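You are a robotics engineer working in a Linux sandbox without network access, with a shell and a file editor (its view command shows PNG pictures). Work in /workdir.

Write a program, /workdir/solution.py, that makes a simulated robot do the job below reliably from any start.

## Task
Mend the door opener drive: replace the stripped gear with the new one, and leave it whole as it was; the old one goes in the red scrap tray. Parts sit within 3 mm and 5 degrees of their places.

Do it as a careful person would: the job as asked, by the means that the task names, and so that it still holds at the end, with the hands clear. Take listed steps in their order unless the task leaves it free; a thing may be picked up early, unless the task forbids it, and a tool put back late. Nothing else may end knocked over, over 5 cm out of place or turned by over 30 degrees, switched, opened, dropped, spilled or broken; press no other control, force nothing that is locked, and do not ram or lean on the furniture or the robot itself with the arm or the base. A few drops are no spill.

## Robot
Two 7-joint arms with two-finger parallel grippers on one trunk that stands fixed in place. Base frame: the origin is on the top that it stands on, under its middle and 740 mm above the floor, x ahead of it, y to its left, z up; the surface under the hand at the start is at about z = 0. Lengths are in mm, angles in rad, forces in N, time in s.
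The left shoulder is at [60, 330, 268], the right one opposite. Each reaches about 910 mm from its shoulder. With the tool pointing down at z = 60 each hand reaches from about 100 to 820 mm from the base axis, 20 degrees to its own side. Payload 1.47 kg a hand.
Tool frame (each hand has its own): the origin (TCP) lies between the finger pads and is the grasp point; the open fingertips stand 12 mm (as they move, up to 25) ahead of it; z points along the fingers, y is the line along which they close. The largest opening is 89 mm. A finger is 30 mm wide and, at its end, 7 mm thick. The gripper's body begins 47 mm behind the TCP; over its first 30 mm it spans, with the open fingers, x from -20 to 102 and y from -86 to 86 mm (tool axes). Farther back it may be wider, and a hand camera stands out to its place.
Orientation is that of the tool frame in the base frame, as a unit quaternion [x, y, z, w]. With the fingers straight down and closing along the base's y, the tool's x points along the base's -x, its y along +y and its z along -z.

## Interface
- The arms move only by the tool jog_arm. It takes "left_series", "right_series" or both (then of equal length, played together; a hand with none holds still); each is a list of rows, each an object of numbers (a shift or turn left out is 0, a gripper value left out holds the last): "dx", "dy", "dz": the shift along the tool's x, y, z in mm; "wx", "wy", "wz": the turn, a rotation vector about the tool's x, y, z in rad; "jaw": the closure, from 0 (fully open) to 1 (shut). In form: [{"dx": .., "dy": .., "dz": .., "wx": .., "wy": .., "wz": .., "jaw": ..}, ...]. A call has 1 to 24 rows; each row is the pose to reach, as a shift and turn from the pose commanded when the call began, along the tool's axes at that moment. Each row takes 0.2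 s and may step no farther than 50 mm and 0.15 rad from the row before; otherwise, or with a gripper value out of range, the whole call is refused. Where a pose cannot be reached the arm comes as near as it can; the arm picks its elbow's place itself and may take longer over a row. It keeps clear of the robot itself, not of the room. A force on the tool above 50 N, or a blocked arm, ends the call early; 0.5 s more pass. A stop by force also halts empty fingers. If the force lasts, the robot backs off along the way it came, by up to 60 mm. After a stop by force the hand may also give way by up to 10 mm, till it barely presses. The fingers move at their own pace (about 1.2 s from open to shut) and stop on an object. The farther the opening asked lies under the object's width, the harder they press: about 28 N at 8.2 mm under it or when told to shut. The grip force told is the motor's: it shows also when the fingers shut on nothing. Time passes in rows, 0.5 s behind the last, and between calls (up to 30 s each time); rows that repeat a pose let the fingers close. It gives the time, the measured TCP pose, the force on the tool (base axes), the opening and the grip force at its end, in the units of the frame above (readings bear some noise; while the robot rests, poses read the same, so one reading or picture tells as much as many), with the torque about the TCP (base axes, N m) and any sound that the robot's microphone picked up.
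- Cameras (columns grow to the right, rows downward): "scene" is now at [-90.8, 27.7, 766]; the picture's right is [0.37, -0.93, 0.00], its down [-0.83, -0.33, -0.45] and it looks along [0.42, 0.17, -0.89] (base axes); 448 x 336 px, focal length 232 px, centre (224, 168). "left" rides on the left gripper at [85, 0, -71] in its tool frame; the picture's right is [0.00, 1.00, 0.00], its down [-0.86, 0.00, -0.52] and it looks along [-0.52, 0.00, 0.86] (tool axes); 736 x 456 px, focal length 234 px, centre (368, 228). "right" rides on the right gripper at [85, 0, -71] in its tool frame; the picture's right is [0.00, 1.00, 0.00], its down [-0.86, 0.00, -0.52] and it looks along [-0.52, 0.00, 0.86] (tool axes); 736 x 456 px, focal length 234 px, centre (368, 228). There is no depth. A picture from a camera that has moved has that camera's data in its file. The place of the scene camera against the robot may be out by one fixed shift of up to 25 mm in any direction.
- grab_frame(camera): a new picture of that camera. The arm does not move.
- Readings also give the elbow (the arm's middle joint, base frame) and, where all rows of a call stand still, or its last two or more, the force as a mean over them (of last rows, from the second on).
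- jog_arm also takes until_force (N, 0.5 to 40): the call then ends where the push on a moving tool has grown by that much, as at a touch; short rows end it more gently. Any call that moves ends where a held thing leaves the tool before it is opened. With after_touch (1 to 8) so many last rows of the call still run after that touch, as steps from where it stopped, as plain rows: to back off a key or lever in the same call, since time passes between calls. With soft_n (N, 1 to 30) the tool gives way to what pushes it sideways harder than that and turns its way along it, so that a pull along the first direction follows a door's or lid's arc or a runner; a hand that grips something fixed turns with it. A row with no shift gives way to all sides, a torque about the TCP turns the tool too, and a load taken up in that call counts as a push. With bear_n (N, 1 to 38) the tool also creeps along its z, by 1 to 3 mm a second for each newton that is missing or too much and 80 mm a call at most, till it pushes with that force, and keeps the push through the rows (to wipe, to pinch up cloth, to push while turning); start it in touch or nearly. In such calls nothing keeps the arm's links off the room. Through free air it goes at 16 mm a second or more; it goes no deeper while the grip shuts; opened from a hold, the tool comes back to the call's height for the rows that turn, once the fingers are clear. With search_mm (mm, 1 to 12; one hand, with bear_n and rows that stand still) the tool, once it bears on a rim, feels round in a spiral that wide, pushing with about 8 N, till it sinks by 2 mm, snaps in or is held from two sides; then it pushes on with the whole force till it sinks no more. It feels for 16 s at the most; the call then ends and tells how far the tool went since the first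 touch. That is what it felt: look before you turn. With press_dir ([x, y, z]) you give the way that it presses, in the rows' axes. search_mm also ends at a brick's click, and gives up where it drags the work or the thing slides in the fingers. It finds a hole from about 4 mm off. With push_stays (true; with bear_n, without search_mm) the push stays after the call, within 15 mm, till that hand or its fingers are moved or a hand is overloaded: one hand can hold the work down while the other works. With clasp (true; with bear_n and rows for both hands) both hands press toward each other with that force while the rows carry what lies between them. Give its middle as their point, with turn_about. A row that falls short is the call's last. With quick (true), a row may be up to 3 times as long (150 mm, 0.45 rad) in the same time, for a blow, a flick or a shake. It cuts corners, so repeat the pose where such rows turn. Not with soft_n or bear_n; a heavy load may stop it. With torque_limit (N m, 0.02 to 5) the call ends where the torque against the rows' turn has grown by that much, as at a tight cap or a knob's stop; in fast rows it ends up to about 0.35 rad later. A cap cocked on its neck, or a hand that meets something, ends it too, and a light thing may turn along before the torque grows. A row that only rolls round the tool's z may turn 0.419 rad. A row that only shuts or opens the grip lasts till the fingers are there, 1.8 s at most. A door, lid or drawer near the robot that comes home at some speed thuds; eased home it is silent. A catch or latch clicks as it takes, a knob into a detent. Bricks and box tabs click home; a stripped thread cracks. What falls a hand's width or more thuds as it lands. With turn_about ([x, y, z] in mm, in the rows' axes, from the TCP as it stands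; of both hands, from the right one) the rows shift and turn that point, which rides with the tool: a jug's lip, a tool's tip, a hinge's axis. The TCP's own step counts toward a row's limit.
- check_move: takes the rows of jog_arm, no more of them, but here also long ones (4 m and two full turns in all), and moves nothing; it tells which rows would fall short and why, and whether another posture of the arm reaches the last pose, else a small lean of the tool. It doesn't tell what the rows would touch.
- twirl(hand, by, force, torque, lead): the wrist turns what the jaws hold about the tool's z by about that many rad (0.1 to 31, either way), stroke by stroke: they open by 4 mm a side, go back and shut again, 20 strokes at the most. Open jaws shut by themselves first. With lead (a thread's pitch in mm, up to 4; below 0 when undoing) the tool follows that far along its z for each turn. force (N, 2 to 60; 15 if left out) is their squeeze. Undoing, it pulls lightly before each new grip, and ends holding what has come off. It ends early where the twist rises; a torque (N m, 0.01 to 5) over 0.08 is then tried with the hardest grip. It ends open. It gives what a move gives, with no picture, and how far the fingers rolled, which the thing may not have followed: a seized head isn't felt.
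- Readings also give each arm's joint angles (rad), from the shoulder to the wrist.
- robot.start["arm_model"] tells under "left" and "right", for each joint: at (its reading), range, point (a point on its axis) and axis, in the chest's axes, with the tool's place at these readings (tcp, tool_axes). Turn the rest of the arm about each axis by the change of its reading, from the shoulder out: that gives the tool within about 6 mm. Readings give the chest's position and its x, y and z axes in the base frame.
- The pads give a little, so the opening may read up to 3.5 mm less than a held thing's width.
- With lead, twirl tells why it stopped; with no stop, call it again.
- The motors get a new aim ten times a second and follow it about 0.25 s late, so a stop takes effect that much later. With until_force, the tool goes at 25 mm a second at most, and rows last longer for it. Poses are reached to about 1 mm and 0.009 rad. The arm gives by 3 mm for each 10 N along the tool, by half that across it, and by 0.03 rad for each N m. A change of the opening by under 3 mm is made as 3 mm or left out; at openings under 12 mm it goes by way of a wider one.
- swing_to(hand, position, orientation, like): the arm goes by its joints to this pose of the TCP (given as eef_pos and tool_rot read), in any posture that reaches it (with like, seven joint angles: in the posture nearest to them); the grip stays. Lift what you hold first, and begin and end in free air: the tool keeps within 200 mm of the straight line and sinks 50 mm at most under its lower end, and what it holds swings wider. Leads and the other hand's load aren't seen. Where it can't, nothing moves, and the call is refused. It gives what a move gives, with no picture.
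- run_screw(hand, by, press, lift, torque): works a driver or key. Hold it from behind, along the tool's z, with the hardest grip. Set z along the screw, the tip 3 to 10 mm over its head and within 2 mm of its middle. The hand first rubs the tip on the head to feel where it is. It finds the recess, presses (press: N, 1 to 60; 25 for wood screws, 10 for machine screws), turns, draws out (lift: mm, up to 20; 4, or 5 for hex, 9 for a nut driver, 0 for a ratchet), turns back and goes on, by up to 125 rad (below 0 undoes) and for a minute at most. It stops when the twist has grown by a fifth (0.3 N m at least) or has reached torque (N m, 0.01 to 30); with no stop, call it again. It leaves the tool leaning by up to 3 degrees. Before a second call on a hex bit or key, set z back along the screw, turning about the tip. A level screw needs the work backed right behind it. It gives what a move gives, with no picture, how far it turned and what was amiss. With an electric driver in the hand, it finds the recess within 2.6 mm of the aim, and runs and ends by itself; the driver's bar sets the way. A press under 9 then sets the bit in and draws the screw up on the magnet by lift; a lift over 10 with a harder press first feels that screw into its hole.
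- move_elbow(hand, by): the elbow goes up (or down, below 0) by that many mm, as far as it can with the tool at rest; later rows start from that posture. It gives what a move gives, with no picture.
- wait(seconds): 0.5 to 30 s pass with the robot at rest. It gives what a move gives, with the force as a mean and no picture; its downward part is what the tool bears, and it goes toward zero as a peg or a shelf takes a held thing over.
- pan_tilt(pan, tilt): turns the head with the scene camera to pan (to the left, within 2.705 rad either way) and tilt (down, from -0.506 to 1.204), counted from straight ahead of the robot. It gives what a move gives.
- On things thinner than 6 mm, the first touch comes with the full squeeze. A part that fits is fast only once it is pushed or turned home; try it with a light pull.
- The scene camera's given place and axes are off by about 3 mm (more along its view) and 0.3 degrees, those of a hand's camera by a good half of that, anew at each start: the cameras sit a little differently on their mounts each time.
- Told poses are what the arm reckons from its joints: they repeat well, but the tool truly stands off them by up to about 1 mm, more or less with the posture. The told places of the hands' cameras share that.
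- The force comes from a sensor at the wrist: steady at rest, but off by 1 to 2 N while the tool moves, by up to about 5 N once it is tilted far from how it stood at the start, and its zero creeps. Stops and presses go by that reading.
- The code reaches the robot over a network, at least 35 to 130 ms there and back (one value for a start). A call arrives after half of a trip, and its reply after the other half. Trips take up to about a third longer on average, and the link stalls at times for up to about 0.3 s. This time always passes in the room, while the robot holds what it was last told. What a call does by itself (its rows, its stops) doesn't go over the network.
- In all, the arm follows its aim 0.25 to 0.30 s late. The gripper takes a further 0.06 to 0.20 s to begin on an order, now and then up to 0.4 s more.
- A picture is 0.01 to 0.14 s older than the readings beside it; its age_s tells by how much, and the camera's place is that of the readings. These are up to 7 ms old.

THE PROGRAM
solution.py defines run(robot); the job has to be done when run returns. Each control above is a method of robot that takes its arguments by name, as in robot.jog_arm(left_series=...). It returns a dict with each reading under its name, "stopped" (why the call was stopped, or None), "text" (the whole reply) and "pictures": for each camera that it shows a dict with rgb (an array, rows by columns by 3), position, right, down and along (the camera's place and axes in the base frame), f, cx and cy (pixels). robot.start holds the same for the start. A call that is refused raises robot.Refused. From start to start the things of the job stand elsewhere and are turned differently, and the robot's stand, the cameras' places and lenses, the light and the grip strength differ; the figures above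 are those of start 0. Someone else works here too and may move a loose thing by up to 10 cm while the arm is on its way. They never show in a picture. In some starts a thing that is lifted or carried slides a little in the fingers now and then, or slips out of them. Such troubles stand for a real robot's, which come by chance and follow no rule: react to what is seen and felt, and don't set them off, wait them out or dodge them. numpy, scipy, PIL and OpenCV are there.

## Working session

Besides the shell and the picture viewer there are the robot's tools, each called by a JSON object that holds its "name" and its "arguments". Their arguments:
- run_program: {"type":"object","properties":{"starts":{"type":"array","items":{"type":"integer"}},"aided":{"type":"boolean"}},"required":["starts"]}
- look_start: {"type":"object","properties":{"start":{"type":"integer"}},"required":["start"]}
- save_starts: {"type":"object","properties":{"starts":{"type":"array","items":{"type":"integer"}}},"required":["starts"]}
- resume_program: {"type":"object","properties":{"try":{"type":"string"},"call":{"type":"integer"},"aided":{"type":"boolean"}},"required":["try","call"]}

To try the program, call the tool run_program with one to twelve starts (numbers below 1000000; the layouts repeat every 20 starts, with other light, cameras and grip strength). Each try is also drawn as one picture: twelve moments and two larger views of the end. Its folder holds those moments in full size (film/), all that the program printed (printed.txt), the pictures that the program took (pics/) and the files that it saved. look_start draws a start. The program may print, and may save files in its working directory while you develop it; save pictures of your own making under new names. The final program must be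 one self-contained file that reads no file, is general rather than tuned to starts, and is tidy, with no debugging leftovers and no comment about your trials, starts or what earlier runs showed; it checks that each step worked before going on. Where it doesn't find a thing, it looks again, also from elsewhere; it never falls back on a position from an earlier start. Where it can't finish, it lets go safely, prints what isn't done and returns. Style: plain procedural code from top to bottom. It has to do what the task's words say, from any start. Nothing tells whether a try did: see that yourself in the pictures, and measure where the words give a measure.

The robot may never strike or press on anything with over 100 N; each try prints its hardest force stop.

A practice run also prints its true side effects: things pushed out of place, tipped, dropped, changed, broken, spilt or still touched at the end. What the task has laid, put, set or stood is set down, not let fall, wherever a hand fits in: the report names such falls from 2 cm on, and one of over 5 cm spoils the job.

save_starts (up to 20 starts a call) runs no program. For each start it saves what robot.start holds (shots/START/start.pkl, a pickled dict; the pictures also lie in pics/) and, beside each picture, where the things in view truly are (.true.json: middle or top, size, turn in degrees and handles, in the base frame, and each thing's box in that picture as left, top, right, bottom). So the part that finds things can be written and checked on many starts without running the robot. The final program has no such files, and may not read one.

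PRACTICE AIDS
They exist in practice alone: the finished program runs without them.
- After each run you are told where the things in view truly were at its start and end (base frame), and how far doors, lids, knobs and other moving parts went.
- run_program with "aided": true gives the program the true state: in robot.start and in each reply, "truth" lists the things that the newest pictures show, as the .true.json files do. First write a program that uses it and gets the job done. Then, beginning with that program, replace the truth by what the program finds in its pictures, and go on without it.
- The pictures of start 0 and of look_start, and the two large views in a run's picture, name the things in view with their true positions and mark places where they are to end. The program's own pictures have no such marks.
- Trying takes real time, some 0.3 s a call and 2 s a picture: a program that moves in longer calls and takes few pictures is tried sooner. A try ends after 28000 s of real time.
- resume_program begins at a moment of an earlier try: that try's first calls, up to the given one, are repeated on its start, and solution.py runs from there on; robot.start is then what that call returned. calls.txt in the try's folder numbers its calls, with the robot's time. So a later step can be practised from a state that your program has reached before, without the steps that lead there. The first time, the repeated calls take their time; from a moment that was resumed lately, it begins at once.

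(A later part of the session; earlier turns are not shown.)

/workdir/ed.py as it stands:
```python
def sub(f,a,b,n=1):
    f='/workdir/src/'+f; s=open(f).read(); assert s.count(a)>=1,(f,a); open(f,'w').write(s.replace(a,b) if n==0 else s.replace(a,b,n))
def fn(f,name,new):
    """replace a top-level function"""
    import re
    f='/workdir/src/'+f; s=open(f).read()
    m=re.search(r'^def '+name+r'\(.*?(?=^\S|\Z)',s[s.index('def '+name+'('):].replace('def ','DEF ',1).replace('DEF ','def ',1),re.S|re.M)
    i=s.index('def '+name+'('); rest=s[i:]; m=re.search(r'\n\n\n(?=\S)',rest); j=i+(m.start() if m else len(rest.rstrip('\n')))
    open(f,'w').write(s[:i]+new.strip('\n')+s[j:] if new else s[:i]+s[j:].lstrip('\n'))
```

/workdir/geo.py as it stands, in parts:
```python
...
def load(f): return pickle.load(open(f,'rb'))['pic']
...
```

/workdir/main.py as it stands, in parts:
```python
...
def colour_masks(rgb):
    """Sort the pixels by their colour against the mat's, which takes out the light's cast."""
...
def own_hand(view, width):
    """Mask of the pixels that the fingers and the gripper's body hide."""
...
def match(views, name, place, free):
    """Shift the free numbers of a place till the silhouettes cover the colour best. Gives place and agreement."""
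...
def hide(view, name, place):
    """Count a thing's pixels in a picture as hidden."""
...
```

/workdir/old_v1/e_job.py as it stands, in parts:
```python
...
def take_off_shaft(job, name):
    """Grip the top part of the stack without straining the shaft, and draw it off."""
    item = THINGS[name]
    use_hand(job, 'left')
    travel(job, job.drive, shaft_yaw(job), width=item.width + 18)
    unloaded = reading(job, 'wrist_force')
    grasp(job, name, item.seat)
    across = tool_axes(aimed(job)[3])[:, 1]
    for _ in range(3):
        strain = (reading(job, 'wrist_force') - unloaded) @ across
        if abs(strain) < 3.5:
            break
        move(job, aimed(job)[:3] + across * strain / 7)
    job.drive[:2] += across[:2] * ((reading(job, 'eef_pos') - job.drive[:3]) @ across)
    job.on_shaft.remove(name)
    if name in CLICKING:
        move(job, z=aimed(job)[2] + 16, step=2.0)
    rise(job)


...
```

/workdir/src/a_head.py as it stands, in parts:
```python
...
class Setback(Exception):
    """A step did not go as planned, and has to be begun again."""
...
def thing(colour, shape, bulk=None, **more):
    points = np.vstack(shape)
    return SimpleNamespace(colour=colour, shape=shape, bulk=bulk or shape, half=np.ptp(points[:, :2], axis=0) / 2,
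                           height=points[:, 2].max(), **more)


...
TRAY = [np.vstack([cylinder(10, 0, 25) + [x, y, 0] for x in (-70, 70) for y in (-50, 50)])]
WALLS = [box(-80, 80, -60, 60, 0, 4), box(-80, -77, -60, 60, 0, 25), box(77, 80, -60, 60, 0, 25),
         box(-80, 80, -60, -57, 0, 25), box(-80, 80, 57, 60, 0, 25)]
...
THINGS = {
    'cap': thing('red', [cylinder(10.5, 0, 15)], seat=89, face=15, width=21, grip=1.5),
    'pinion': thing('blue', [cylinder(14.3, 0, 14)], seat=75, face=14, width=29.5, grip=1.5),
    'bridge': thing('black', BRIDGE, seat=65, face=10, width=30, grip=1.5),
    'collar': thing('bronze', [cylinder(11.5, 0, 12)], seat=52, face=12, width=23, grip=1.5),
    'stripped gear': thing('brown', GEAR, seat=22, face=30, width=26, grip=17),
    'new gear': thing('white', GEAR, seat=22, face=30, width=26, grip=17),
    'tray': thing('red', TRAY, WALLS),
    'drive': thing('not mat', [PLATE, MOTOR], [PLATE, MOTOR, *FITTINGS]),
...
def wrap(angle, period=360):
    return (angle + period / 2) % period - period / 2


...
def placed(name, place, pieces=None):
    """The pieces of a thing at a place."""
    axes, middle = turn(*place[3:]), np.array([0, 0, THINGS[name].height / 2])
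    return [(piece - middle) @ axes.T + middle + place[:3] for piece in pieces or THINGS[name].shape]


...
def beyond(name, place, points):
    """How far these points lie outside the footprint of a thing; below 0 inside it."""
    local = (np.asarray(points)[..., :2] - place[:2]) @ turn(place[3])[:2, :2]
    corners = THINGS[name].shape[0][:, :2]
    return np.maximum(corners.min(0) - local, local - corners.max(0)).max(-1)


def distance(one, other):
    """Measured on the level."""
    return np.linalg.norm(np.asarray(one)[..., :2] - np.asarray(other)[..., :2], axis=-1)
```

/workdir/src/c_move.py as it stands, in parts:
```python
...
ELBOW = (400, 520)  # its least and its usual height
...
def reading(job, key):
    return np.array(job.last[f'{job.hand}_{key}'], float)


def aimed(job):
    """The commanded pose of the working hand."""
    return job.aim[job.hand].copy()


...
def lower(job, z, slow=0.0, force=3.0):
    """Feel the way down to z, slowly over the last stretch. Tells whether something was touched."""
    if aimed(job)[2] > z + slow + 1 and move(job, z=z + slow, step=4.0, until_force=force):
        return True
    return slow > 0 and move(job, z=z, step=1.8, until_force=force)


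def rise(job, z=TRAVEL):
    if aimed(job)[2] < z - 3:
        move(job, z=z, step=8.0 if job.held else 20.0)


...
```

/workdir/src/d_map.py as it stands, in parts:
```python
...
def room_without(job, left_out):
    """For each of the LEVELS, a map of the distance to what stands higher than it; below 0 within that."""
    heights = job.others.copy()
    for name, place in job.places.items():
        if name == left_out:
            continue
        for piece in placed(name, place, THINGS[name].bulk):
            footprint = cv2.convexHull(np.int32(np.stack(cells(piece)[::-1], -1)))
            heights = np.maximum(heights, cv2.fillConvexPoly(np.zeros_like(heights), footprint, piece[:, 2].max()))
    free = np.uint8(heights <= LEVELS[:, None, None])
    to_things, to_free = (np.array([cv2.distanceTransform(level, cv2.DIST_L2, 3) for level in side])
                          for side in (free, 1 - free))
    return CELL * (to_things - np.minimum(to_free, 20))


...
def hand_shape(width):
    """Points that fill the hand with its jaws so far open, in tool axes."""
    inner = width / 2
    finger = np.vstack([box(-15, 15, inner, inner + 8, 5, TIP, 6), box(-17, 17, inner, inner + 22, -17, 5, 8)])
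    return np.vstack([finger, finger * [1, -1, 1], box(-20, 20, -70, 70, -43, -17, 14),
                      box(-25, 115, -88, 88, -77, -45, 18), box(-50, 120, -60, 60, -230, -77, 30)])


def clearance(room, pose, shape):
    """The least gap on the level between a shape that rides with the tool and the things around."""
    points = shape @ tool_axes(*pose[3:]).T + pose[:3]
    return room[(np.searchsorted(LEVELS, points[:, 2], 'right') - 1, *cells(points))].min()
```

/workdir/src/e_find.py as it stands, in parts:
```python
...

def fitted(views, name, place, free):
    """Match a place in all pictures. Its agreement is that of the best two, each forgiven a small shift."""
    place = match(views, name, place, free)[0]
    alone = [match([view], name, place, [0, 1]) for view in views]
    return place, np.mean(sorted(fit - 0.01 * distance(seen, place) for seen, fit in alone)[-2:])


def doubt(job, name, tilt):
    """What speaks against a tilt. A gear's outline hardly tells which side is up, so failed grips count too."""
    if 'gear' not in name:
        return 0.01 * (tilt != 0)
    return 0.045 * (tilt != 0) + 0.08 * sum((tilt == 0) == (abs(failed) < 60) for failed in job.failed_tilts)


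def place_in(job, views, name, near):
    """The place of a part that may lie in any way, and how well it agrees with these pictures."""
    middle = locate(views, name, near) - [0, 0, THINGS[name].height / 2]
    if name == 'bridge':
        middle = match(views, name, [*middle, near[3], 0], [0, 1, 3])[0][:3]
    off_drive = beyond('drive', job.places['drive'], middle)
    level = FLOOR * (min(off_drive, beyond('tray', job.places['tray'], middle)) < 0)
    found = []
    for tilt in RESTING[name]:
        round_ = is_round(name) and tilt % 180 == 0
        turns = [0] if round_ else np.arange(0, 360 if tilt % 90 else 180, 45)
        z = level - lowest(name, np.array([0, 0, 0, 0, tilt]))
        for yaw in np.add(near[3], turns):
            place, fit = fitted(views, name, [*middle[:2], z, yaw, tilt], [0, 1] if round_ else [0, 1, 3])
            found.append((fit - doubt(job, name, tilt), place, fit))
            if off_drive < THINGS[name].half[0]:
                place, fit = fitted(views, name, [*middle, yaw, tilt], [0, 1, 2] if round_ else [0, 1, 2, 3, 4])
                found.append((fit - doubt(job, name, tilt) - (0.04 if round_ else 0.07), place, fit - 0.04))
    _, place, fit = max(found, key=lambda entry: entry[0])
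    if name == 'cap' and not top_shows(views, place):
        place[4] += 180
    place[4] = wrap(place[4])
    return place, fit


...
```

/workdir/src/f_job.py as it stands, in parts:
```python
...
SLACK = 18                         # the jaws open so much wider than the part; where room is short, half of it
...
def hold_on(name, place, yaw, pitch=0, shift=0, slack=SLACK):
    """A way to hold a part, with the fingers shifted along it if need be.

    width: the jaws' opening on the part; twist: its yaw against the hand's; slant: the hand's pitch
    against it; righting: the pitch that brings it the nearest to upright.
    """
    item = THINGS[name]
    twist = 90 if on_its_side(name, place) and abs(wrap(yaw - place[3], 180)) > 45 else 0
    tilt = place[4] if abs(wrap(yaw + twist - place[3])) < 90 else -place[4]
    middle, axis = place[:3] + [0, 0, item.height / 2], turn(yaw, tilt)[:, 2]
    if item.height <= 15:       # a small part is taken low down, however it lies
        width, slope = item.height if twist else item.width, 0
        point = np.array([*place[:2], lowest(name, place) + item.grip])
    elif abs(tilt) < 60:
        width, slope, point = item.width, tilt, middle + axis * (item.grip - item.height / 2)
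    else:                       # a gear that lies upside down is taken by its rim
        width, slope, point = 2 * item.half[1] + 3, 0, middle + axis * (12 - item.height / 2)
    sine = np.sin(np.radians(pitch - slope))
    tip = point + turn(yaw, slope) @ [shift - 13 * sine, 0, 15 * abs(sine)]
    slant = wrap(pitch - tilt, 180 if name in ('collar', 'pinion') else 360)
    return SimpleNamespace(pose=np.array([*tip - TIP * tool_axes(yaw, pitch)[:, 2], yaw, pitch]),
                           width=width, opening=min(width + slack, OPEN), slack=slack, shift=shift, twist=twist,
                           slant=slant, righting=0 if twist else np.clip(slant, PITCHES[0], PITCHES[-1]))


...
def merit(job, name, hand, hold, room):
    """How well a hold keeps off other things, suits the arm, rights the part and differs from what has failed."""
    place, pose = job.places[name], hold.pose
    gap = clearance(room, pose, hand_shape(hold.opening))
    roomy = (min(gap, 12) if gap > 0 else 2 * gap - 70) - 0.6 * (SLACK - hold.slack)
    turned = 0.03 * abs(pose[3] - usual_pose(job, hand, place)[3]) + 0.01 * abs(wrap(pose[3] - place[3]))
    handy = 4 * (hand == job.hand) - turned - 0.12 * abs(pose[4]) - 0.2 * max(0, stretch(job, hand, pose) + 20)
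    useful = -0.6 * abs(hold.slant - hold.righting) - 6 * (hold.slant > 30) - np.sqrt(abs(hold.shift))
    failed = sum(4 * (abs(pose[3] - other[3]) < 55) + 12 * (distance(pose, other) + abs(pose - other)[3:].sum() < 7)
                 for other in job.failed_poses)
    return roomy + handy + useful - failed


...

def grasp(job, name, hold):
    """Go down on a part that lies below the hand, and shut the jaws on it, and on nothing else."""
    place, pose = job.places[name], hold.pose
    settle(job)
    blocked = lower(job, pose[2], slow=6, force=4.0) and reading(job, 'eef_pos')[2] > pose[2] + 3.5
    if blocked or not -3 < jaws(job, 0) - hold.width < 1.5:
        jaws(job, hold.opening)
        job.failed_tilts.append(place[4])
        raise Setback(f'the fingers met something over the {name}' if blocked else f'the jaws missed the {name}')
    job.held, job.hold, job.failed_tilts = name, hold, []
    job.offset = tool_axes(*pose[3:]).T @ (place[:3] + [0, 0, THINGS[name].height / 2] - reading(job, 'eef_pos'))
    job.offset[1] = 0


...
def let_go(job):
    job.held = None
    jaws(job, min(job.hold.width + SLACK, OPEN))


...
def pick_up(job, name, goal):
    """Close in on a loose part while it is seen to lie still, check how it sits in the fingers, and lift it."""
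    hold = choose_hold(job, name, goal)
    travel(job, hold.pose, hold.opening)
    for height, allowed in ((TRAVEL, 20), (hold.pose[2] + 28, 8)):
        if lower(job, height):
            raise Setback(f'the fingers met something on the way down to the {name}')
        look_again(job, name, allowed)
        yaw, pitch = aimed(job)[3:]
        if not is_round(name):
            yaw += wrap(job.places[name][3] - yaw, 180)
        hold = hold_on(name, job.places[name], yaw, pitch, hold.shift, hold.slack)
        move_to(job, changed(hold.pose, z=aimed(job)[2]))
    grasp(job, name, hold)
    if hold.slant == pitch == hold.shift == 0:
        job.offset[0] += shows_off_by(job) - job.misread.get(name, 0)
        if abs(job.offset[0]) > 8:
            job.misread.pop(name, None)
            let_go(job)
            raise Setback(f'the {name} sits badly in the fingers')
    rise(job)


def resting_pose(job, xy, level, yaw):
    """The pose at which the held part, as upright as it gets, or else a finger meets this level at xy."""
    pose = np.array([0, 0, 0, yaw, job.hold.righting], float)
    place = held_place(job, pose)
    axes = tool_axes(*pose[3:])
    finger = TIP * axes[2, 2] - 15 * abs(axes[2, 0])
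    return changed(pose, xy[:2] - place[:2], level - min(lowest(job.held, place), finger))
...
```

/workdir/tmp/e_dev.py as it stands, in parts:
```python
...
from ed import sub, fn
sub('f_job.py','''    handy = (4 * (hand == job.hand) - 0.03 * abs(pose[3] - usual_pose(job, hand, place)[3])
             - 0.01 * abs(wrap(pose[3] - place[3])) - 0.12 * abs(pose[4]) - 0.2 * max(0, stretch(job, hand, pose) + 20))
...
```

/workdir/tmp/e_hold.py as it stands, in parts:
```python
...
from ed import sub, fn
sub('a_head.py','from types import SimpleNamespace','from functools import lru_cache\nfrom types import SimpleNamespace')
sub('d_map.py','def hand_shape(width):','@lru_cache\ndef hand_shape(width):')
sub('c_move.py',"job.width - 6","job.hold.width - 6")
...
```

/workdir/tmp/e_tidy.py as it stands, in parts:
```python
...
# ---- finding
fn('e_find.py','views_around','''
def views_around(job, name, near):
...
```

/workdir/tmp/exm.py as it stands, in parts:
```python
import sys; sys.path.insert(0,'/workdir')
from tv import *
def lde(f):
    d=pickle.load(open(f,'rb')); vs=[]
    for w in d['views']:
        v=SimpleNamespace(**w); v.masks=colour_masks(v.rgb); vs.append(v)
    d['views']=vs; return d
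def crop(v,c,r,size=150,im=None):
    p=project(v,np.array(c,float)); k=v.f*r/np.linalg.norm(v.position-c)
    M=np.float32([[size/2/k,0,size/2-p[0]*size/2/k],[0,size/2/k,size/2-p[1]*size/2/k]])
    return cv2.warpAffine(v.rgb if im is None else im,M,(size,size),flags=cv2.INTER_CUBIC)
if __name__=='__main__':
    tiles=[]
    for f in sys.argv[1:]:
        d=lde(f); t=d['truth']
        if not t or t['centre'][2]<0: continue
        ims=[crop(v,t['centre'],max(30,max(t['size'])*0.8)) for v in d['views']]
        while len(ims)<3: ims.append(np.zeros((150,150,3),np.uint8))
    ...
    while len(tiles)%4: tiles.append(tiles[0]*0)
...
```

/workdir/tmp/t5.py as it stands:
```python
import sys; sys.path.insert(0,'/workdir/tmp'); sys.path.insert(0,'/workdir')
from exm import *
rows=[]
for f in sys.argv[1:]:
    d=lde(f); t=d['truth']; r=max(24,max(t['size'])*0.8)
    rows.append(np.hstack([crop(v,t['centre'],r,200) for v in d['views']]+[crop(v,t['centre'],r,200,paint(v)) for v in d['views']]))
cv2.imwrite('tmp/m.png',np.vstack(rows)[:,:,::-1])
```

```bash
cd /workdir; cat > tmp/s6.sh <<'E'
for d in /workdir/runs/$1_start*; do echo "# $(basename $d)"; grep -E "^!!|INJECT |^   hold |NO CR|ELBOW|Trace" $d/log.txt | sed 's/np.float64//g; s/array//g; s/edge \[[^]]*\]//' | tr -s ' ' | cut -c1-120 | grep -v "slack 18 shift 0 twist 0 slant 0"; done
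E
chmod +x tmp/s6.sh; tmp/s6.sh 027
```

```text
# 027_start0
 INJECT cap sidetray tray normal -31 axis 0 true None
 hold left [ 320.1 -71.6 30.5 -131.8 -25. ] w 21 slack 9.0 shift 0 twist 0 slant 65
!! Setback the fingers met something over the cap
 hold left [ 315.8 -81.2 30.5 -284.1 -25. ] w 21 slack 9.0 shift 0 twist 0 slant 65
!! Setback the jaws missed the cap
 hold left [ 306.6 -71.7 28.1 -196.1 55. ] w 21 slack 18 shift 0 twist 0 slant -125
!! Setback the fingers met something over the cap
 hold right [323.3 -81.1 28.1 -36.2 55. ] w 21 slack 18 shift 0 twist 0 slant -125
!! Setback the fingers met something over the cap
 hold left [ 307.6 -70.5 28.1 -216.2 55. ] w 21 slack 18 shift 0 twist 0 slant -125
!! Setback the fingers met something over the cap
 hold right [324.7 -79.7 28.1 -21.2 55. ] w 21 slack 18 shift 0 twist 0 slant -125
!! Setback the fingers met something over the cap
 hold left [ 320.4 -77.9 30.5 -201.2 -25. ] w 21 slack 18 shift 0 twist 0 slant 155
!! Setback the cap is no longer where it was
 hold left [ 325.8 -77.5 28.1 -366.2 55. ] w 21 slack 18 shift 0 twist 0 slant -125
!! Setback the fingers met something over the cap
 hold left [ 319.9 -79. 30.5 -216.2 -25. ] w 21 slack 18 shift 0 twist 0 slant 155
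!! Setback the cap is no longer where it was
 hold right [321.9 -83.9 28.1 -51.2 55. ] w 21 slack 9.0 shift 0 twist 0 slant -125
!! Setback the fingers met something over the cap
 hold left [ 323.3 -76.7 30.3 -366.2 40. ] w 21 slack 18 shift 0 twist 0 slant -140
!! Setback the fingers met something over the cap
 hold left [ 306. -74.3 28.1 -189.1 55. ] w 21 slack 18 shift 0 twist 0 slant -125
!! Setback the fingers met something over the cap
 hold left [ 306.8 -72. 28.1 -204.1 55. ] w 21 slack 18 shift 0 twist 0 slant -125
!! Setback the fingers met something over the cap
 hold right [320.4 -82.5 30.3 -54.1 40. ] w 21 slack 18 shift 0 twist 0 slant -140
!! Setback the fingers met something over the cap
 hold right [322. -80.7 30.3 -39.1 40. ] w 21 slack 18 shift 0 twist 0 slant -140
!! Setback the fingers met something over the cap
 hold left [ 321.3 -76.7 30.5 -189.1 -25. ] w 21 slack 18 shift 0 twist 0 slant 155
!! Setback the cap is no longer where it was
 hold left [ 320. -76.5 30.1 -369.1 20. ] w 21 slack 18 shift 0 twist 0 slant -160
 hold left [ 298.4 -192.3 30.5 -285.7 -25. ] w 21 slack 18 shift 0 twist 0 slant 155
!! Setback the cap slipped out of the fingers
 hold right [ 273.9 -160.5 28.1 -82.7 55. ] w 21 slack 18 shift 0 twist 0 slant -125
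 hold left [ 354.7 -157.9 28.1 -131.6 55. ] w 21 slack 18 shift 0 twist 0 slant -35
853 1344.6 travel<pick_up ELBOW [78.1, 72.1, 415.8] l [ 352.3 -158.9 150.7] F [-0.1 0.5 -0.9] w 38.4 
 NO CROWD
 INJECT pinion flat [510. 520. 152. -90. 0.]
 INJECT collar sidetray tray normal -31 axis 0 true ([337.0, -52.0, 11.0], 90, 12.4)
 hold left [ 328.7 -46.7 28.1 -222.8 55. ] w 23 slack 18 shift 0 twist 0 slant -35
!! Setback the fingers met something over the collar
 hold left [ 344. -57.8 26.5 -207.7 0. ] w 23 slack 9.0 shift -9 twist 0 slant -90
 hold left [ 405.2 -81.4 28.1 -184.2 55. ] w 23 slack 18 shift 0 twist 0 slant -35
!! Setback the left arm did not get where it was sent: stopped in row 17 (left hand): the arm was blocked (arm near the 
 hold right [424.8 -83.2 28.1 -8.4 55. ] w 23 slack 18 shift 0 twist 0 slant -35
!! Setback the collar is no longer where it was
 hold left [ 339.1 -44.8 30.5 -210. -25. ] w 23 slack 18 shift 0 twist 0 slant -25
# 027_start12
 INJECT cap sidetray tray normal -53 axis 0 true ([269.0, -57.0, 8.0], 180, 5.6)
 hold left [ 259.9 -46.4 28.1 -232.7 55. ] w 21 slack 18 shift 0 twist 0 slant -125
!! Setback the fingers met something over the cap
 hold left [ 272.4 -53. 30.5 -154.7 -25. ] w 21 slack 9.0 shift 0 twist 0 slant 65
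!! Setback the fingers met something over the cap
 hold right [276.4 -51.8 28.1 23.1 55. ] w 21 slack 9.0 shift 0 twist 0 slant -35
!! Setback the fingers met something over the cap
 hold right [272.6 -62.2 28.1 -51.9 55. ] w 21 slack 18 shift 0 twist 0 slant -125
!! Setback the fingers met something over the cap
 hold left [ 258.6 -48.7 28.1 -216.9 55. ] w 21 slack 18 shift 0 twist 0 slant -125
!! Setback the fingers met something over the cap
 hold left [ 276.4 -52.3 28.1 -337.8 55. ] w 21 slack 9.0 shift 0 twist 0 slant -35
!! Setback the fingers met something over the cap
 hold right [275. -51.8 30.3 24.9 40. ] w 21 slack 18 shift 0 twist 0 slant -50
!! Setback the jaws missed the cap
404 658.1 travel<views_around<examine ELBOW [225.0, 333.9, 515.8] l [228.3 -72.5 152.1] F [-0.8 -0.5 -0.2] w 88.4 
!! Unfinished the cap could not be found
!! Setback the left arm did not get where it was sent: out of reach
!! Unfinished the cap could not be found
!! Unfinished the cap could not be found
# 027_start13
 INJECT cap sidetray tray normal -67 axis 0 true ([200.0, -80.0, 8.0], 180, 9.0)
 hold left [ 204.1 -89. 26.5 -246.7 0. ] w 21 slack 18 shift -9 twist 0 slant -180
 hold left [ 224.3 -157.7 28.1 -199.6 55. ] w 21 slack 18 shift 0 twist 0 slant -125
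 NO CROWD
 INJECT pinion flat [330. 490. 152. -90. 0.]
 NO CROWD
 INJECT collar flat [345. -95. 152. -96.2 0. ]
!! Setback the jaws missed the cap
!! Setback the jaws missed the cap
!! Setback the jaws missed the cap
!! Setback the jaws missed the cap
!! Setback the jaws missed the cap
!! Setback the jaws missed the cap
 hold left [ 238.2 -156.7 30.5 -318.4 -25. ] w 21 slack 18 shift 0 twist 0 slant 65
!! Setback the left arm did not get where it was sent: out of reach
!! Setback the jaws missed the cap
!! Setback the jaws missed the cap
!! Setback the jaws missed the cap
!! Setback the cap went down beside the shaft
!! Setback the cap went down beside the shaft
!! Setback the cap went down beside the shaft
!! Setback the cap went down beside the shaft
!! Setback the jaws missed the cap
!! Setback the jaws missed the cap
 hold left [319.3 357.1 26.5 -31.6 0. ] w 21 slack 18 shift -9 twist 0 slant 0
!! Setback the jaws missed the cap
!! Setback the jaws missed the cap
!! Setback the jaws missed the cap
 hold left [ 328.2 358.3 30.1 -241.6 20. ] w 21 slack 18 shift 0 twist 0 slant 20
!! Setback the jaws missed the cap
!! Setback the jaws missed the cap
 hold left [ 328.3 368.4 30.1 -231.6 20. ] w 21 slack 18 shift 0 twist 0 slant 20
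!! Setback the cap slipped out of the fingers
 hold left [ 277.1 349.3 26.5 -172.8 0. ] w 21 slack 18 shift -9 twist 0 slant -90
!! Unfinished the cap could not be brought to the shaft
# 027_start2
 INJECT cap sidetray tray normal 146 axis 0 true ([269.0, -32.0, 10.0], 90, 8.4)
 hold right [276.1 -39.1 28.1 -37.6 55. ] w 21 slack 18 shift 0 twist 0 slant -35
!! Setback the fingers met something over the cap
 hold left [ 261. -27.1 28.1 -218.7 55. ] w 21 slack 18 shift 0 twist 0 slant -35
!! Setback the fingers met something over the cap
 hold left [ 273.1 -37.3 30.5 -221.1 -25. ] w 21 slack 18 shift 0 twist 0 slant 65
!! Setback the cap is no longer where it was
 hold right [265.6 -30.7 30.5 -37.9 -25. ] w 21 slack 18 shift 0 twist 0 slant 65
!! Setback the fingers met something over the cap
 hold left [ 273.8 -29.1 30.5 -128. -25. ] w 21 slack 9.0 shift 0 twist 0 slant 65
343 549.0 travel<set_down<put_on_mat ELBOW [140.9, 125.1, 468.0] l [524.9 -35.8 150.2] F [ 0.6 -0.3 -1.7] w 18.1 
!! Unfinished there is no room on the mat for the cap
362 587.1 travel<set_down<put_on_mat ELBOW [-104.0, 362.0, 515.0] l [316.3 445.4 152.7] F [ 1. -0.6 -1.9] w 18.1 
!! Unfinished there is no room on the mat for the cap
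457 786.0 travel<set_down<put_on_mat ELBOW [-106.2, 360.9, 513.0] l [315.1 446.4 151.8] F [ 0.7 -0.7 -1.7] w 18.1 
!! Unfinished there is no room on the mat for the cap
583 1059.6 travel<set_down<put_on_mat ELBOW [-56.8, 212.1, 515.2] l [187.6 565.3 151.2] F [ 0.5 -0.8 -1.6] w 18.1 
629 1166.1 travel<set_down<put_on_mat ELBOW [-100.0, 357.0, 518.0] l [315.6 445.4 150.8] F [ 0.8 -0.6 -1.3] w 18.1 
!! Unfinished there is no room on the mat for the cap
# 027_start3
 INJECT cap sidetray tray normal -109 axis -45 true ([389.0, -129.0, 8.0], 180, 9.9)
 hold right [ 385.2 -138.2 26.5 -109.5 0. ] w 21 slack 9.0 shift 9 twist 0 slant -180
 hold right [255.8 -96.4 28.1 -75. 55. ] w 21 slack 18 shift 0 twist 0 slant -125
 hold left [263.7 -70.2 28.1 -93.6 55. ] w 21 slack 18 shift 0 twist 0 slant -35
 INJECT pinion sidetray tray normal 161 axis -45 true ([359.0, -19.0, 14.0], 90, 20.0)
 hold left [ 348.3 -16.7 28.1 -197.8 55. ] w 29.5 slack 18 shift 0 twist 0 slant -35
 INJECT collar sidetray tray normal 161 axis 45 true ([362.0, -18.0, 11.0], 90, 17.5)
 hold left [ 352.9 -16.4 26.5 -195.2 0. ] w 23 slack 18 shift 9 twist 0 slant -90
 hold left [ 211. -93.9 30.5 -108.8 -25. ] w 23 slack 18 shift 0 twist 0 slant 65
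# 027_start9
 INJECT cap sidetray tray normal -75 axis 0 true ([207.0, -91.0, 8.0], 180, 11.4)
 hold left [ 206.1 -100.5 28.1 -90.4 55. ] w 21 slack 18 shift 0 twist 0 slant -125
!! Setback the fingers met something over the cap
 hold left [ 201.2 -82. 28.1 -240.4 55. ] w 21 slack 18 shift 0 twist 0 slant -125
!! Setback the fingers met something over the cap
 hold left [ 203.6 -80.5 28.1 -255.4 55. ] w 21 slack 18 shift 0 twist 0 slant -125
!! Setback the fingers met something over the cap
 hold right [210.9 -99.1 28.1 -60.4 55. ] w 21 slack 18 shift 0 twist 0 slant -125
!! Setback the fingers met something over the cap
 hold left [ 206.2 -80.5 28.1 -270.4 55. ] w 21 slack 18 shift 0 twist 0 slant -125
!! Setback the fingers met something over the cap
 hold right [204.9 -85.4 30.5 -75.4 -25. ] w 21 slack 18 shift 0 twist 0 slant 155
!! Setback the cap is no longer where it was
 hold left [ 209.6 -94.1 30.5 -225.4 -25. ] w 21 slack 18 shift 0 twist 0 slant 155
!! Setback the fingers met something over the cap
 hold left [ 208.8 -80.7 28.1 -285.4 55. ] w 21 slack 18 shift 0 twist 0 slant -125
!! Setback the fingers met something over the cap
 hold left [ 204.7 -95.1 30.5 -285.4 -25. ] w 21 slack 18 shift 0 twist 0 slant 155
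!! Setback the fingers met something over the cap
 hold left [ 198.9 -83.2 28.1 -225.4 55. ] w 21 slack 18 shift 0 twist 0 slant -125
!! Setback the fingers met something over the cap
 hold right [209.8 -97.2 30.3 -60.4 40. ] w 21 slack 18 shift 0 twist 0 slant -140
!! Setback the fingers met something over the cap
 hold left [ 196.5 -92.7 28.1 -165.4 55. ] w 21 slack 9.0 shift 0 twist 0 slant -125
!! Setback the fingers met something over the cap
 hold right [213.1 -97.7 28.1 -45.4 55. ] w 21 slack 18 shift 0 twist 0 slant -125
 hold left [358.9 -69.1 28.1 -91.8 55. ] w 21 slack 18 shift 0 twist 0 slant -35
577 896.8 travel<pick_up ELBOW [143.2, 70.0, 387.8] l [358.8 -70. 152.3] F [-1. 0.7 1.1] w 38.8 
 hold left [ 359.9 -30.6 28.1 -152.8 55. ] w 21 slack 18 shift 0 twist 0 slant -125
 hold left [359.9 -69.7 28.1 -91.1 55. ] w 21 slack 18 shift 0 twist 0 slant -35
679 1058.5 travel<pick_up ELBOW [147.1, 71.8, 388.1] l [358.6 -69.6 151. ] F [-1.5 1. -0.3] w 38.4 
 NO CROWD
 INJECT pinion flat [420. 580. 152. -90. 0.]
758 1184.2 travel<set_down<put_on_mat ELBOW [-204.0, 396.9, 388.9] l [194.4 550. 151.3] F [-0.2 0.1 -0.7] w 30.0 
 NO CROWD
 INJECT collar flat [390. 655. 152. -90. 0.]
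832 1301.8 travel<pick_up ELBOW [-202.2, 396.0, 391.9] l [194.7 550.5 151.9] F [ 0.1 -0.2 -0.4] w 48.0 
```

```bash
cd /workdir
grep -E "DUMP cap|examined" runs/027_start13/log.txt | tr -s ' ' | paste - - | cut -c1-120 | sed -n '3,9p'; grep -E "jaws<grasp" runs/027_start13/log.txt | awk '{print $NF}' | tr '\n' ' '; echo; grep -B7 -A2 "rise<pick_up" runs/027_start2/log.txt | grep -E "^[0-9]+ [0-9]" | tr -s ' ' | cut -c1-100 | tail -6; f=$(ls runs/027_start13/ex_cap_* | sed -n '5p;6p;7p'); python3 tmp/t5.py $f; cat tmp/t8.py | head -20
```

```text
 DUMP cap ([241.0, -155.0, 11.0], [-4.0, 25.0], 90, 116.0)	 examined [ 243.2 -155. 3. -158. 90. ] 0.89
 DUMP cap ([241.0, -155.0, 11.0], [-4.0, 25.0], 90, 116.0)	 examined [ 242.4 -154.6 0. -158. 0. ] 0.88
 examined [292.6 477.5 0. -90. 0. ] 0.91	 examined [334.7 -96.3 0. -96.2 0. ] 0.92
 DUMP cap ([242.0, -154.0, 11.0], [-4.0, 25.0], 90, 115.0)	 examined [ 243.3 -154.4 0. -158. 0. ] 0.88
 DUMP cap ([242.0, -155.0, 11.0], [-4.0, 25.0], 90, 114.0)	 examined [ 243.3 -155.2 0. -158. 0. ] 0.88
 DUMP cap ([241.0, -153.0, 11.0], [-4.0, 25.0], 90, 127.0)	 examined [ 242.1 -154.1 3. -142.6 90. ] 0.91
 DUMP cap ([241.0, -153.0, 11.0], [-4.0, 25.0], 90, 127.0)	 examined [ 241.4 -152.9 0. -142.6 0. ] 0.93
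20.7 20.7 20.4 29.7 30.0 22.8 22.8 30.0 29.7 24.3 38.7 23.7 38.7 14.7 38.4 24.0 38.7 24.3 38.7 24.3 38.7 24.0 38.4 15.3 39.3 14.7 39.3 20.7 20.4 20.4 20.4 15.3 38.4 24.0 38.7 24.0 38.7 24.9 39.3 24.3 38.7 20.4 14.7 39.3 24.3 38.7 21.3 20.4 
305 476.3 lower<pick_up l [272.8 -32.4 58.1] F [ 0.5 -0.1 0.3] w 29.6 
307 477.3 pick_up l [270.1 -33.4 58.1] F [ 0.4 0. -0.1] w 29.6 
308 479.1 lower<grasp<pick_up l [270.4 -33.3 36.8] F [ 0.6 -0.1 0.3] w 29.6 
309 480.7 lower<grasp<pick_up l [270.3 -33.9 33.3] F [ 0.5 -0.6 0. ] w 29.6 TOUCH 
310 486.3 jaws<grasp<pick_up l [270.4 -33.8 33.7] F [ 0.2 -0.6 1. ] w 18.1 
311 489.9 rise<pick_up l [270.3 -33.5 151.2] F [ 0.6 -0.2 -2. ] w 18.1 
import sys, pickle, glob, numpy as np, cv2
from types import SimpleNamespace as NS
sys.path.insert(0,'/workdir')
import main as M
for f in sys.argv[1:]:
    d=pickle.load(open(f,'rb')); t=d['truth']
    if not d['views']: continue
    views=[NS(**v) for v in d['views']]
    for v in views: v.masks=M.colour_masks(v.rgb)
    job=NS(places={'drive':d['drive'],'tray':d['tray']},failed_tilts=[]); out=[]
    for tilt in M.RESTING[d['name']]:
        keep=M.RESTING[d['name']]; M.RESTING[d['name']]=(tilt,)
        out.append('%d:%.2f'%(tilt,M.place_in(job,views,d['name'],d['near'])[1])); M.RESTING[d['name']]=keep
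    print(f[5:].replace('start','').replace('/ex_',' ')[:-4],len(views),*out,'true',t and t['tilt'])
```

View /workdir/tmp/m.png

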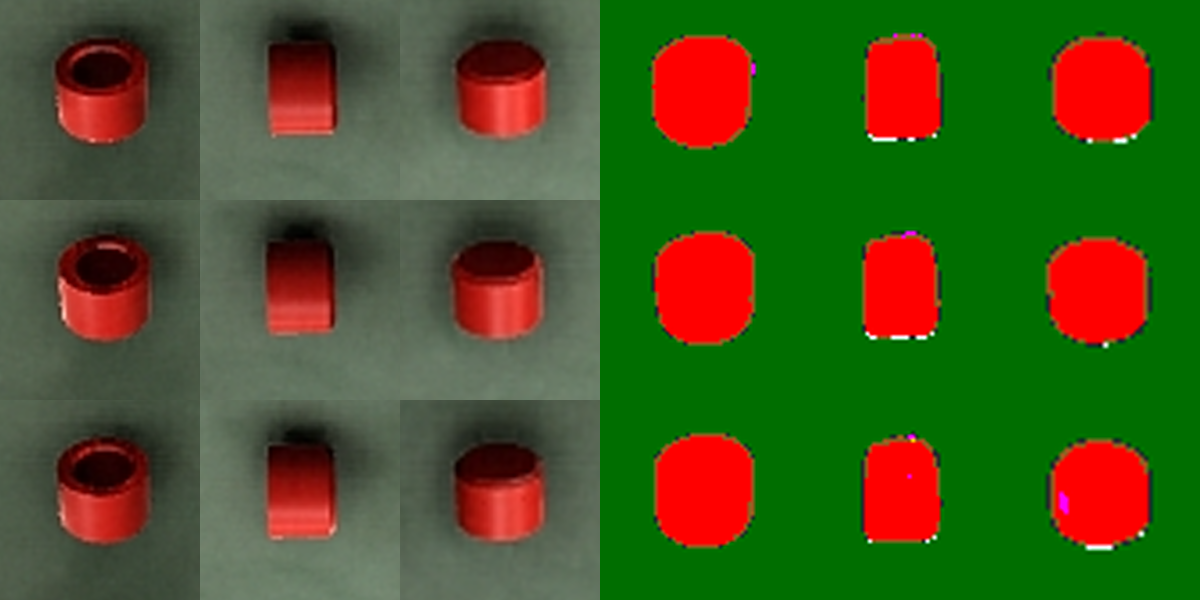

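```bash
cd /workdir; cat > tmp/e_l.py <<'E'
import sys; sys.path.insert(0,'/workdir')
from ed import sub, fn
fn('e_find.py','fitted','''
def fitted(views, name, place, free):
    """Match a place in all pictures. Gives also its agreements with them, each forgiven a small shift, rising."""
    place = match(views, name, place, free)[0]
    alone = [match([view], name, place, [0, 1]) for view in views]
    return place, np.sort([fit - 0.01 * distance(seen, place) for seen, fit in alone])
''')
sub('e_find.py','''            place, fit = fitted(views, name, [*middle[:2], z, yaw, tilt], [0, 1] if round_ else [0, 1, 3])
            found.append((fit - doubt(job, name, tilt), place, fit))
            if off_drive < THINGS[name].half[0]:
                place, fit = fitted(views, name, [*middle, yaw, tilt], [0, 1, 2] if round_ else [0, 1, 2, 3, 4])
                found.append((fit - doubt(job, name, tilt) - (0.04 if round_ else 0.07), place, fit - 0.04))
    _, place, fit = max(found, key=lambda entry: entry[0])
''','''            place, fits = fitted(views, name, [*middle[:2], z, yaw, tilt], [0, 1] if round_ else [0, 1, 3])
            found.append((fits.mean() - doubt(job, name, tilt), place, fits))
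            if off_drive < THINGS[name].half[0]:    # it may lie on top of something
                place, fits = fitted(views, name, [*middle, yaw, tilt], [0, 1, 2] if round_ else [0, 1, 2, 3, 4])
                found.append((fits.mean() - doubt(job, name, tilt) - (0.04 if round_ else 0.07), place, fits - 0.04))
    _, place, fits = max(found, key=lambda entry: entry[0])
''')
sub('e_find.py','''    place[4] = wrap(place[4])
    return place, fit
''','''    place[4] = wrap(place[4])
    return place, fits[-2:].mean()
''')
sub('e_find.py','and how well it agrees with these pictures."""','and how well it agrees with the best two of these pictures."""')
sub('d_map.py','''    heights = job.others.copy()
    for name, place in job.places.items():
        if name == left_out:
            continue
        for piece in placed(name, place, THINGS[name].bulk):
''','''    heights = job.others.copy()
    in_tray = beyond('tray', job.places['tray'], job.places[left_out]) < -8
    for name, place in job.places.items():
        if name == left_out:
            continue
        for piece in placed(name, place, WALLS if name == 'tray' and in_tray else THINGS[name].bulk):
''')
sub('a_head.py',"thing('red', TRAY, WALLS)","thing('red', TRAY)")
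sub('f_job.py','''    gap = clearance(room, pose, hand_shape(hold.opening))
    roomy = (min(gap, 12) if gap > 0 else 2 * gap - 70) - 0.6 * (SLACK - hold.slack)
''','''    gap = clearance(room, pose, hand_shape(hold.opening)) - 4 * len(job.failed_tilts)
    roomy = (min(gap, 12) if gap > 0 else 6 * gap - 70) - 0.6 * (SLACK - hold.slack)
''')
sub('f_job.py','2 * item.half[1] + 3','2 * item.half[1] + 2')
sub('f_job.py','not -3 < jaws','not -2 < jaws')
sub('f_job.py','''    grasp(job, name, hold)
    if hold.slant == pitch''','''    unloaded = reading(job, 'wrist_force')
    grasp(job, name, hold)
    if hold.slant == pitch''')
sub('f_job.py','''            raise Setback(f'the {name} sits badly in the fingers')
    rise(job)
''','''            raise Setback(f'the {name} sits badly in the fingers')
    gripped = aimed(job)[2]
    rise(job, gripped + 16)
    if (unloaded - reading(job, 'wrist_force'))[2] > 1.9:
        lower(job, gripped, slow=16)
        let_go(job)
        job.failed_tilts.append(job.places[name][4])
        raise Setback(f'something else came up with the {name}')
    rise(job)
''')
E
python3 tmp/e_l.py; ./build.sh; python3 tmp/t7.py 015 016 017 019 020 024 | cut -c1-150;  python3 tmp/t7.py 026 027 | awk '!/err [0-9][0-9]/' | cut -c1-130 | awk 'NR==1 || NR%3==0'
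```

```text
1224 main.py
92 cases 4 off
015_start2/ex_cap_043.pkl [300.2 316.6  42.8  15.5  89.7] fit 0.69 err 5.4 true [298.0, 319.0, 46.0] 90
015_start6/ex_collar_130.pkl [382.7  -7.2   4.    0.    0. ] fit 0.52 err 51.2 true [375.0, 32.0, 42.0] 0
015_start8/ex_newgear_204.pkl [133.1 231.2   4.8 256.7 144. ] fit 0.21 err 23.8 true [110.0, 234.0, 15.0] 0
015_start9/ex_cap_043.pkl [129.7 324.2   0.    0.    0. ] fit 0.83 err 7.3 true [136.0, 327.0, 10.0] 90
165 cases 59 off
026_start0/ex_cap_105.pkl [319.7 -64.3   3.   61.6  90. ] fit 0.89 err 2.8 true [320.0, -63.0, 8.0] 180
026_start0/ex_cap_198.pkl [319.3 -64.6   3.   49.1  90. ] fit 0.91 err 3.0 true [320.0, -63.0, 8.0] 180
026_start0/ex_cap_285.pkl [ 319.8  -64.4    3.  -111.5   90. ] fit 0.90 err 2.9 true [320.0, -63.0, 8.0] 180
026_start2/ex_cap_102.pkl [ 382.2  -98.2    3.  -113.    90. ] fit 0.88 err 2.8 true [382.0, -97.0, 8.0] 180
027_start0/ex_cap_133.pkl [317.1 -76.3   3.   75.9 -90. ] fit 0.88 err 3.5 true [318.0, -74.0, 8.0] 180
027_start0/ex_cap_272.pkl [317.1 -76.8   3.  255.4  90. ] fit 0.84 err 3.1 true [317.0, -75.0, 8.0] 180
027_start0/ex_cap_373.pkl [317.4 -76.9   3.  257.8  90. ] fit 0.87 err 3.1 true [317.0, -75.0, 8.0] 180
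027_start0/ex_cap_476.pkl [317.  -76.4   3.   73.3 -90. ] fit 0.85 err 2.9 true [317.0, -75.0, 8.0] 180
027_start0/ex_cap_558.pkl [316.7 -76.1   3.  249.3 -90. ] fit 0.74 err 2.7 true [317.0, -75.0, 8.0] 180
027_start0/ex_cap_668.pkl [317.4 -76.5   3.   86.1  90. ] fit 0.77 err 2.9 true [317.0, -75.0, 8.0] 180
027_start12/ex_cap_104.pkl [ 267.7  -55.3    3.  -148.7   90. ] fit 0.81 err 3.3 true [269.0, -57.0, 8.0] 180
027_start12/ex_cap_170.pkl [267.3 -55.5   3.  202.3 -90. ] fit 0.86 err 3.4 true [269.0, -57.0, 8.0] 180
027_start12/ex_cap_326.pkl [267.7 -55.3   3.  203.9 -90. ] fit 0.86 err 3.3 true [269.0, -57.0, 8.0] 180
027_start12/ex_cap_417.pkl [268.  -55.1   3.  272.  -90. ] fit 0.67 err 2.6 true [268.0, -56.0, 8.0] 180
027_start12/ex_cap_522.pkl [268.  -55.1   3.  270.5 -90. ] fit 0.65 err 2.7 true [268.0, -56.0, 8.0] 180
027_start13/ex_cap_401.pkl [ 243.3 -155.2    0.  -158.     0. ] fit 0.88 err 3.7 true [242.0, -155.0, 11.0] 90
```

```bash
cd /workdir; cat > tmp/t9.py <<'E'
import sys, pickle, glob, numpy as np, cv2
from types import SimpleNamespace as NS
sys.path.insert(0,'/workdir')
import main as M
np.set_printoptions(suppress=True,precision=2,linewidth=200)
for f in sys.argv[1:]:
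    d=pickle.load(open(f,'rb')); t=d['truth']; views=[NS(**v) for v in d['views']]
    for v in views:
        v.masks=M.colour_masks(v.rgb)
        if d['name']=='cap': v.hidden=M.own_hand(v,88.8); M.hide(v,'tray',d['tray'])
    c=t['centre']; print(f[5:],t['tilt'])
    for tilt,z,yaws in ((0,0,[0]),(90,3,d['near'][3]+np.arange(0,180,45))):
        r=[M.fitted(views,d['name'],[c[0],c[1],z,y,tilt],[0,1,3] if tilt else [0,1]) for y in yaws]; r=max(r,key=lambda e:e[1].mean()); print('  ',r[0].round(0),r[1])
E
python3 tmp/t9.py runs/027_start13/ex_cap_{374,401}.pkl runs/026_start0/ex_cap_105.pkl runs/027_start12/ex_cap_104.pkl runs/027_start0/ex_cap_133.pkl; python3 tmp/t7.py 027 | grep -c start13; python3 tmp/t5.py runs/027_start13/ex_cap_401.pkl runs/026_start0/ex_cap_105.pkl runs/027_start12/ex_cap_104.pkl
```

```text
5Traceback (most recent call last):
  File "/workdir/tmp/t9.py", line 7, in <module>
    d=pickle.load(open(f,'rb')); t=d['truth']; views=[NS(**v) for v in d['views']]
                  ~~~~^^^^^^^^
FileNotFoundError: [Errno 2] No such file or directory: 'runs/027_start13/ex_cap_374.pkl'
Traceback (most recent call last):
  File "/workdir/tmp/t5.py", line 7, in <module>
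    cv2.imwrite('tmp/m.png',np.vstack(rows)[:,:,::-1])
                            ~~~~~~~~~^^^^^^
ValueError: all the input array dimensions except for the concatenation axis must match exactly, but along dimension 1, the array at index 0 has size 800 and the array at index 1 has size 1200
```

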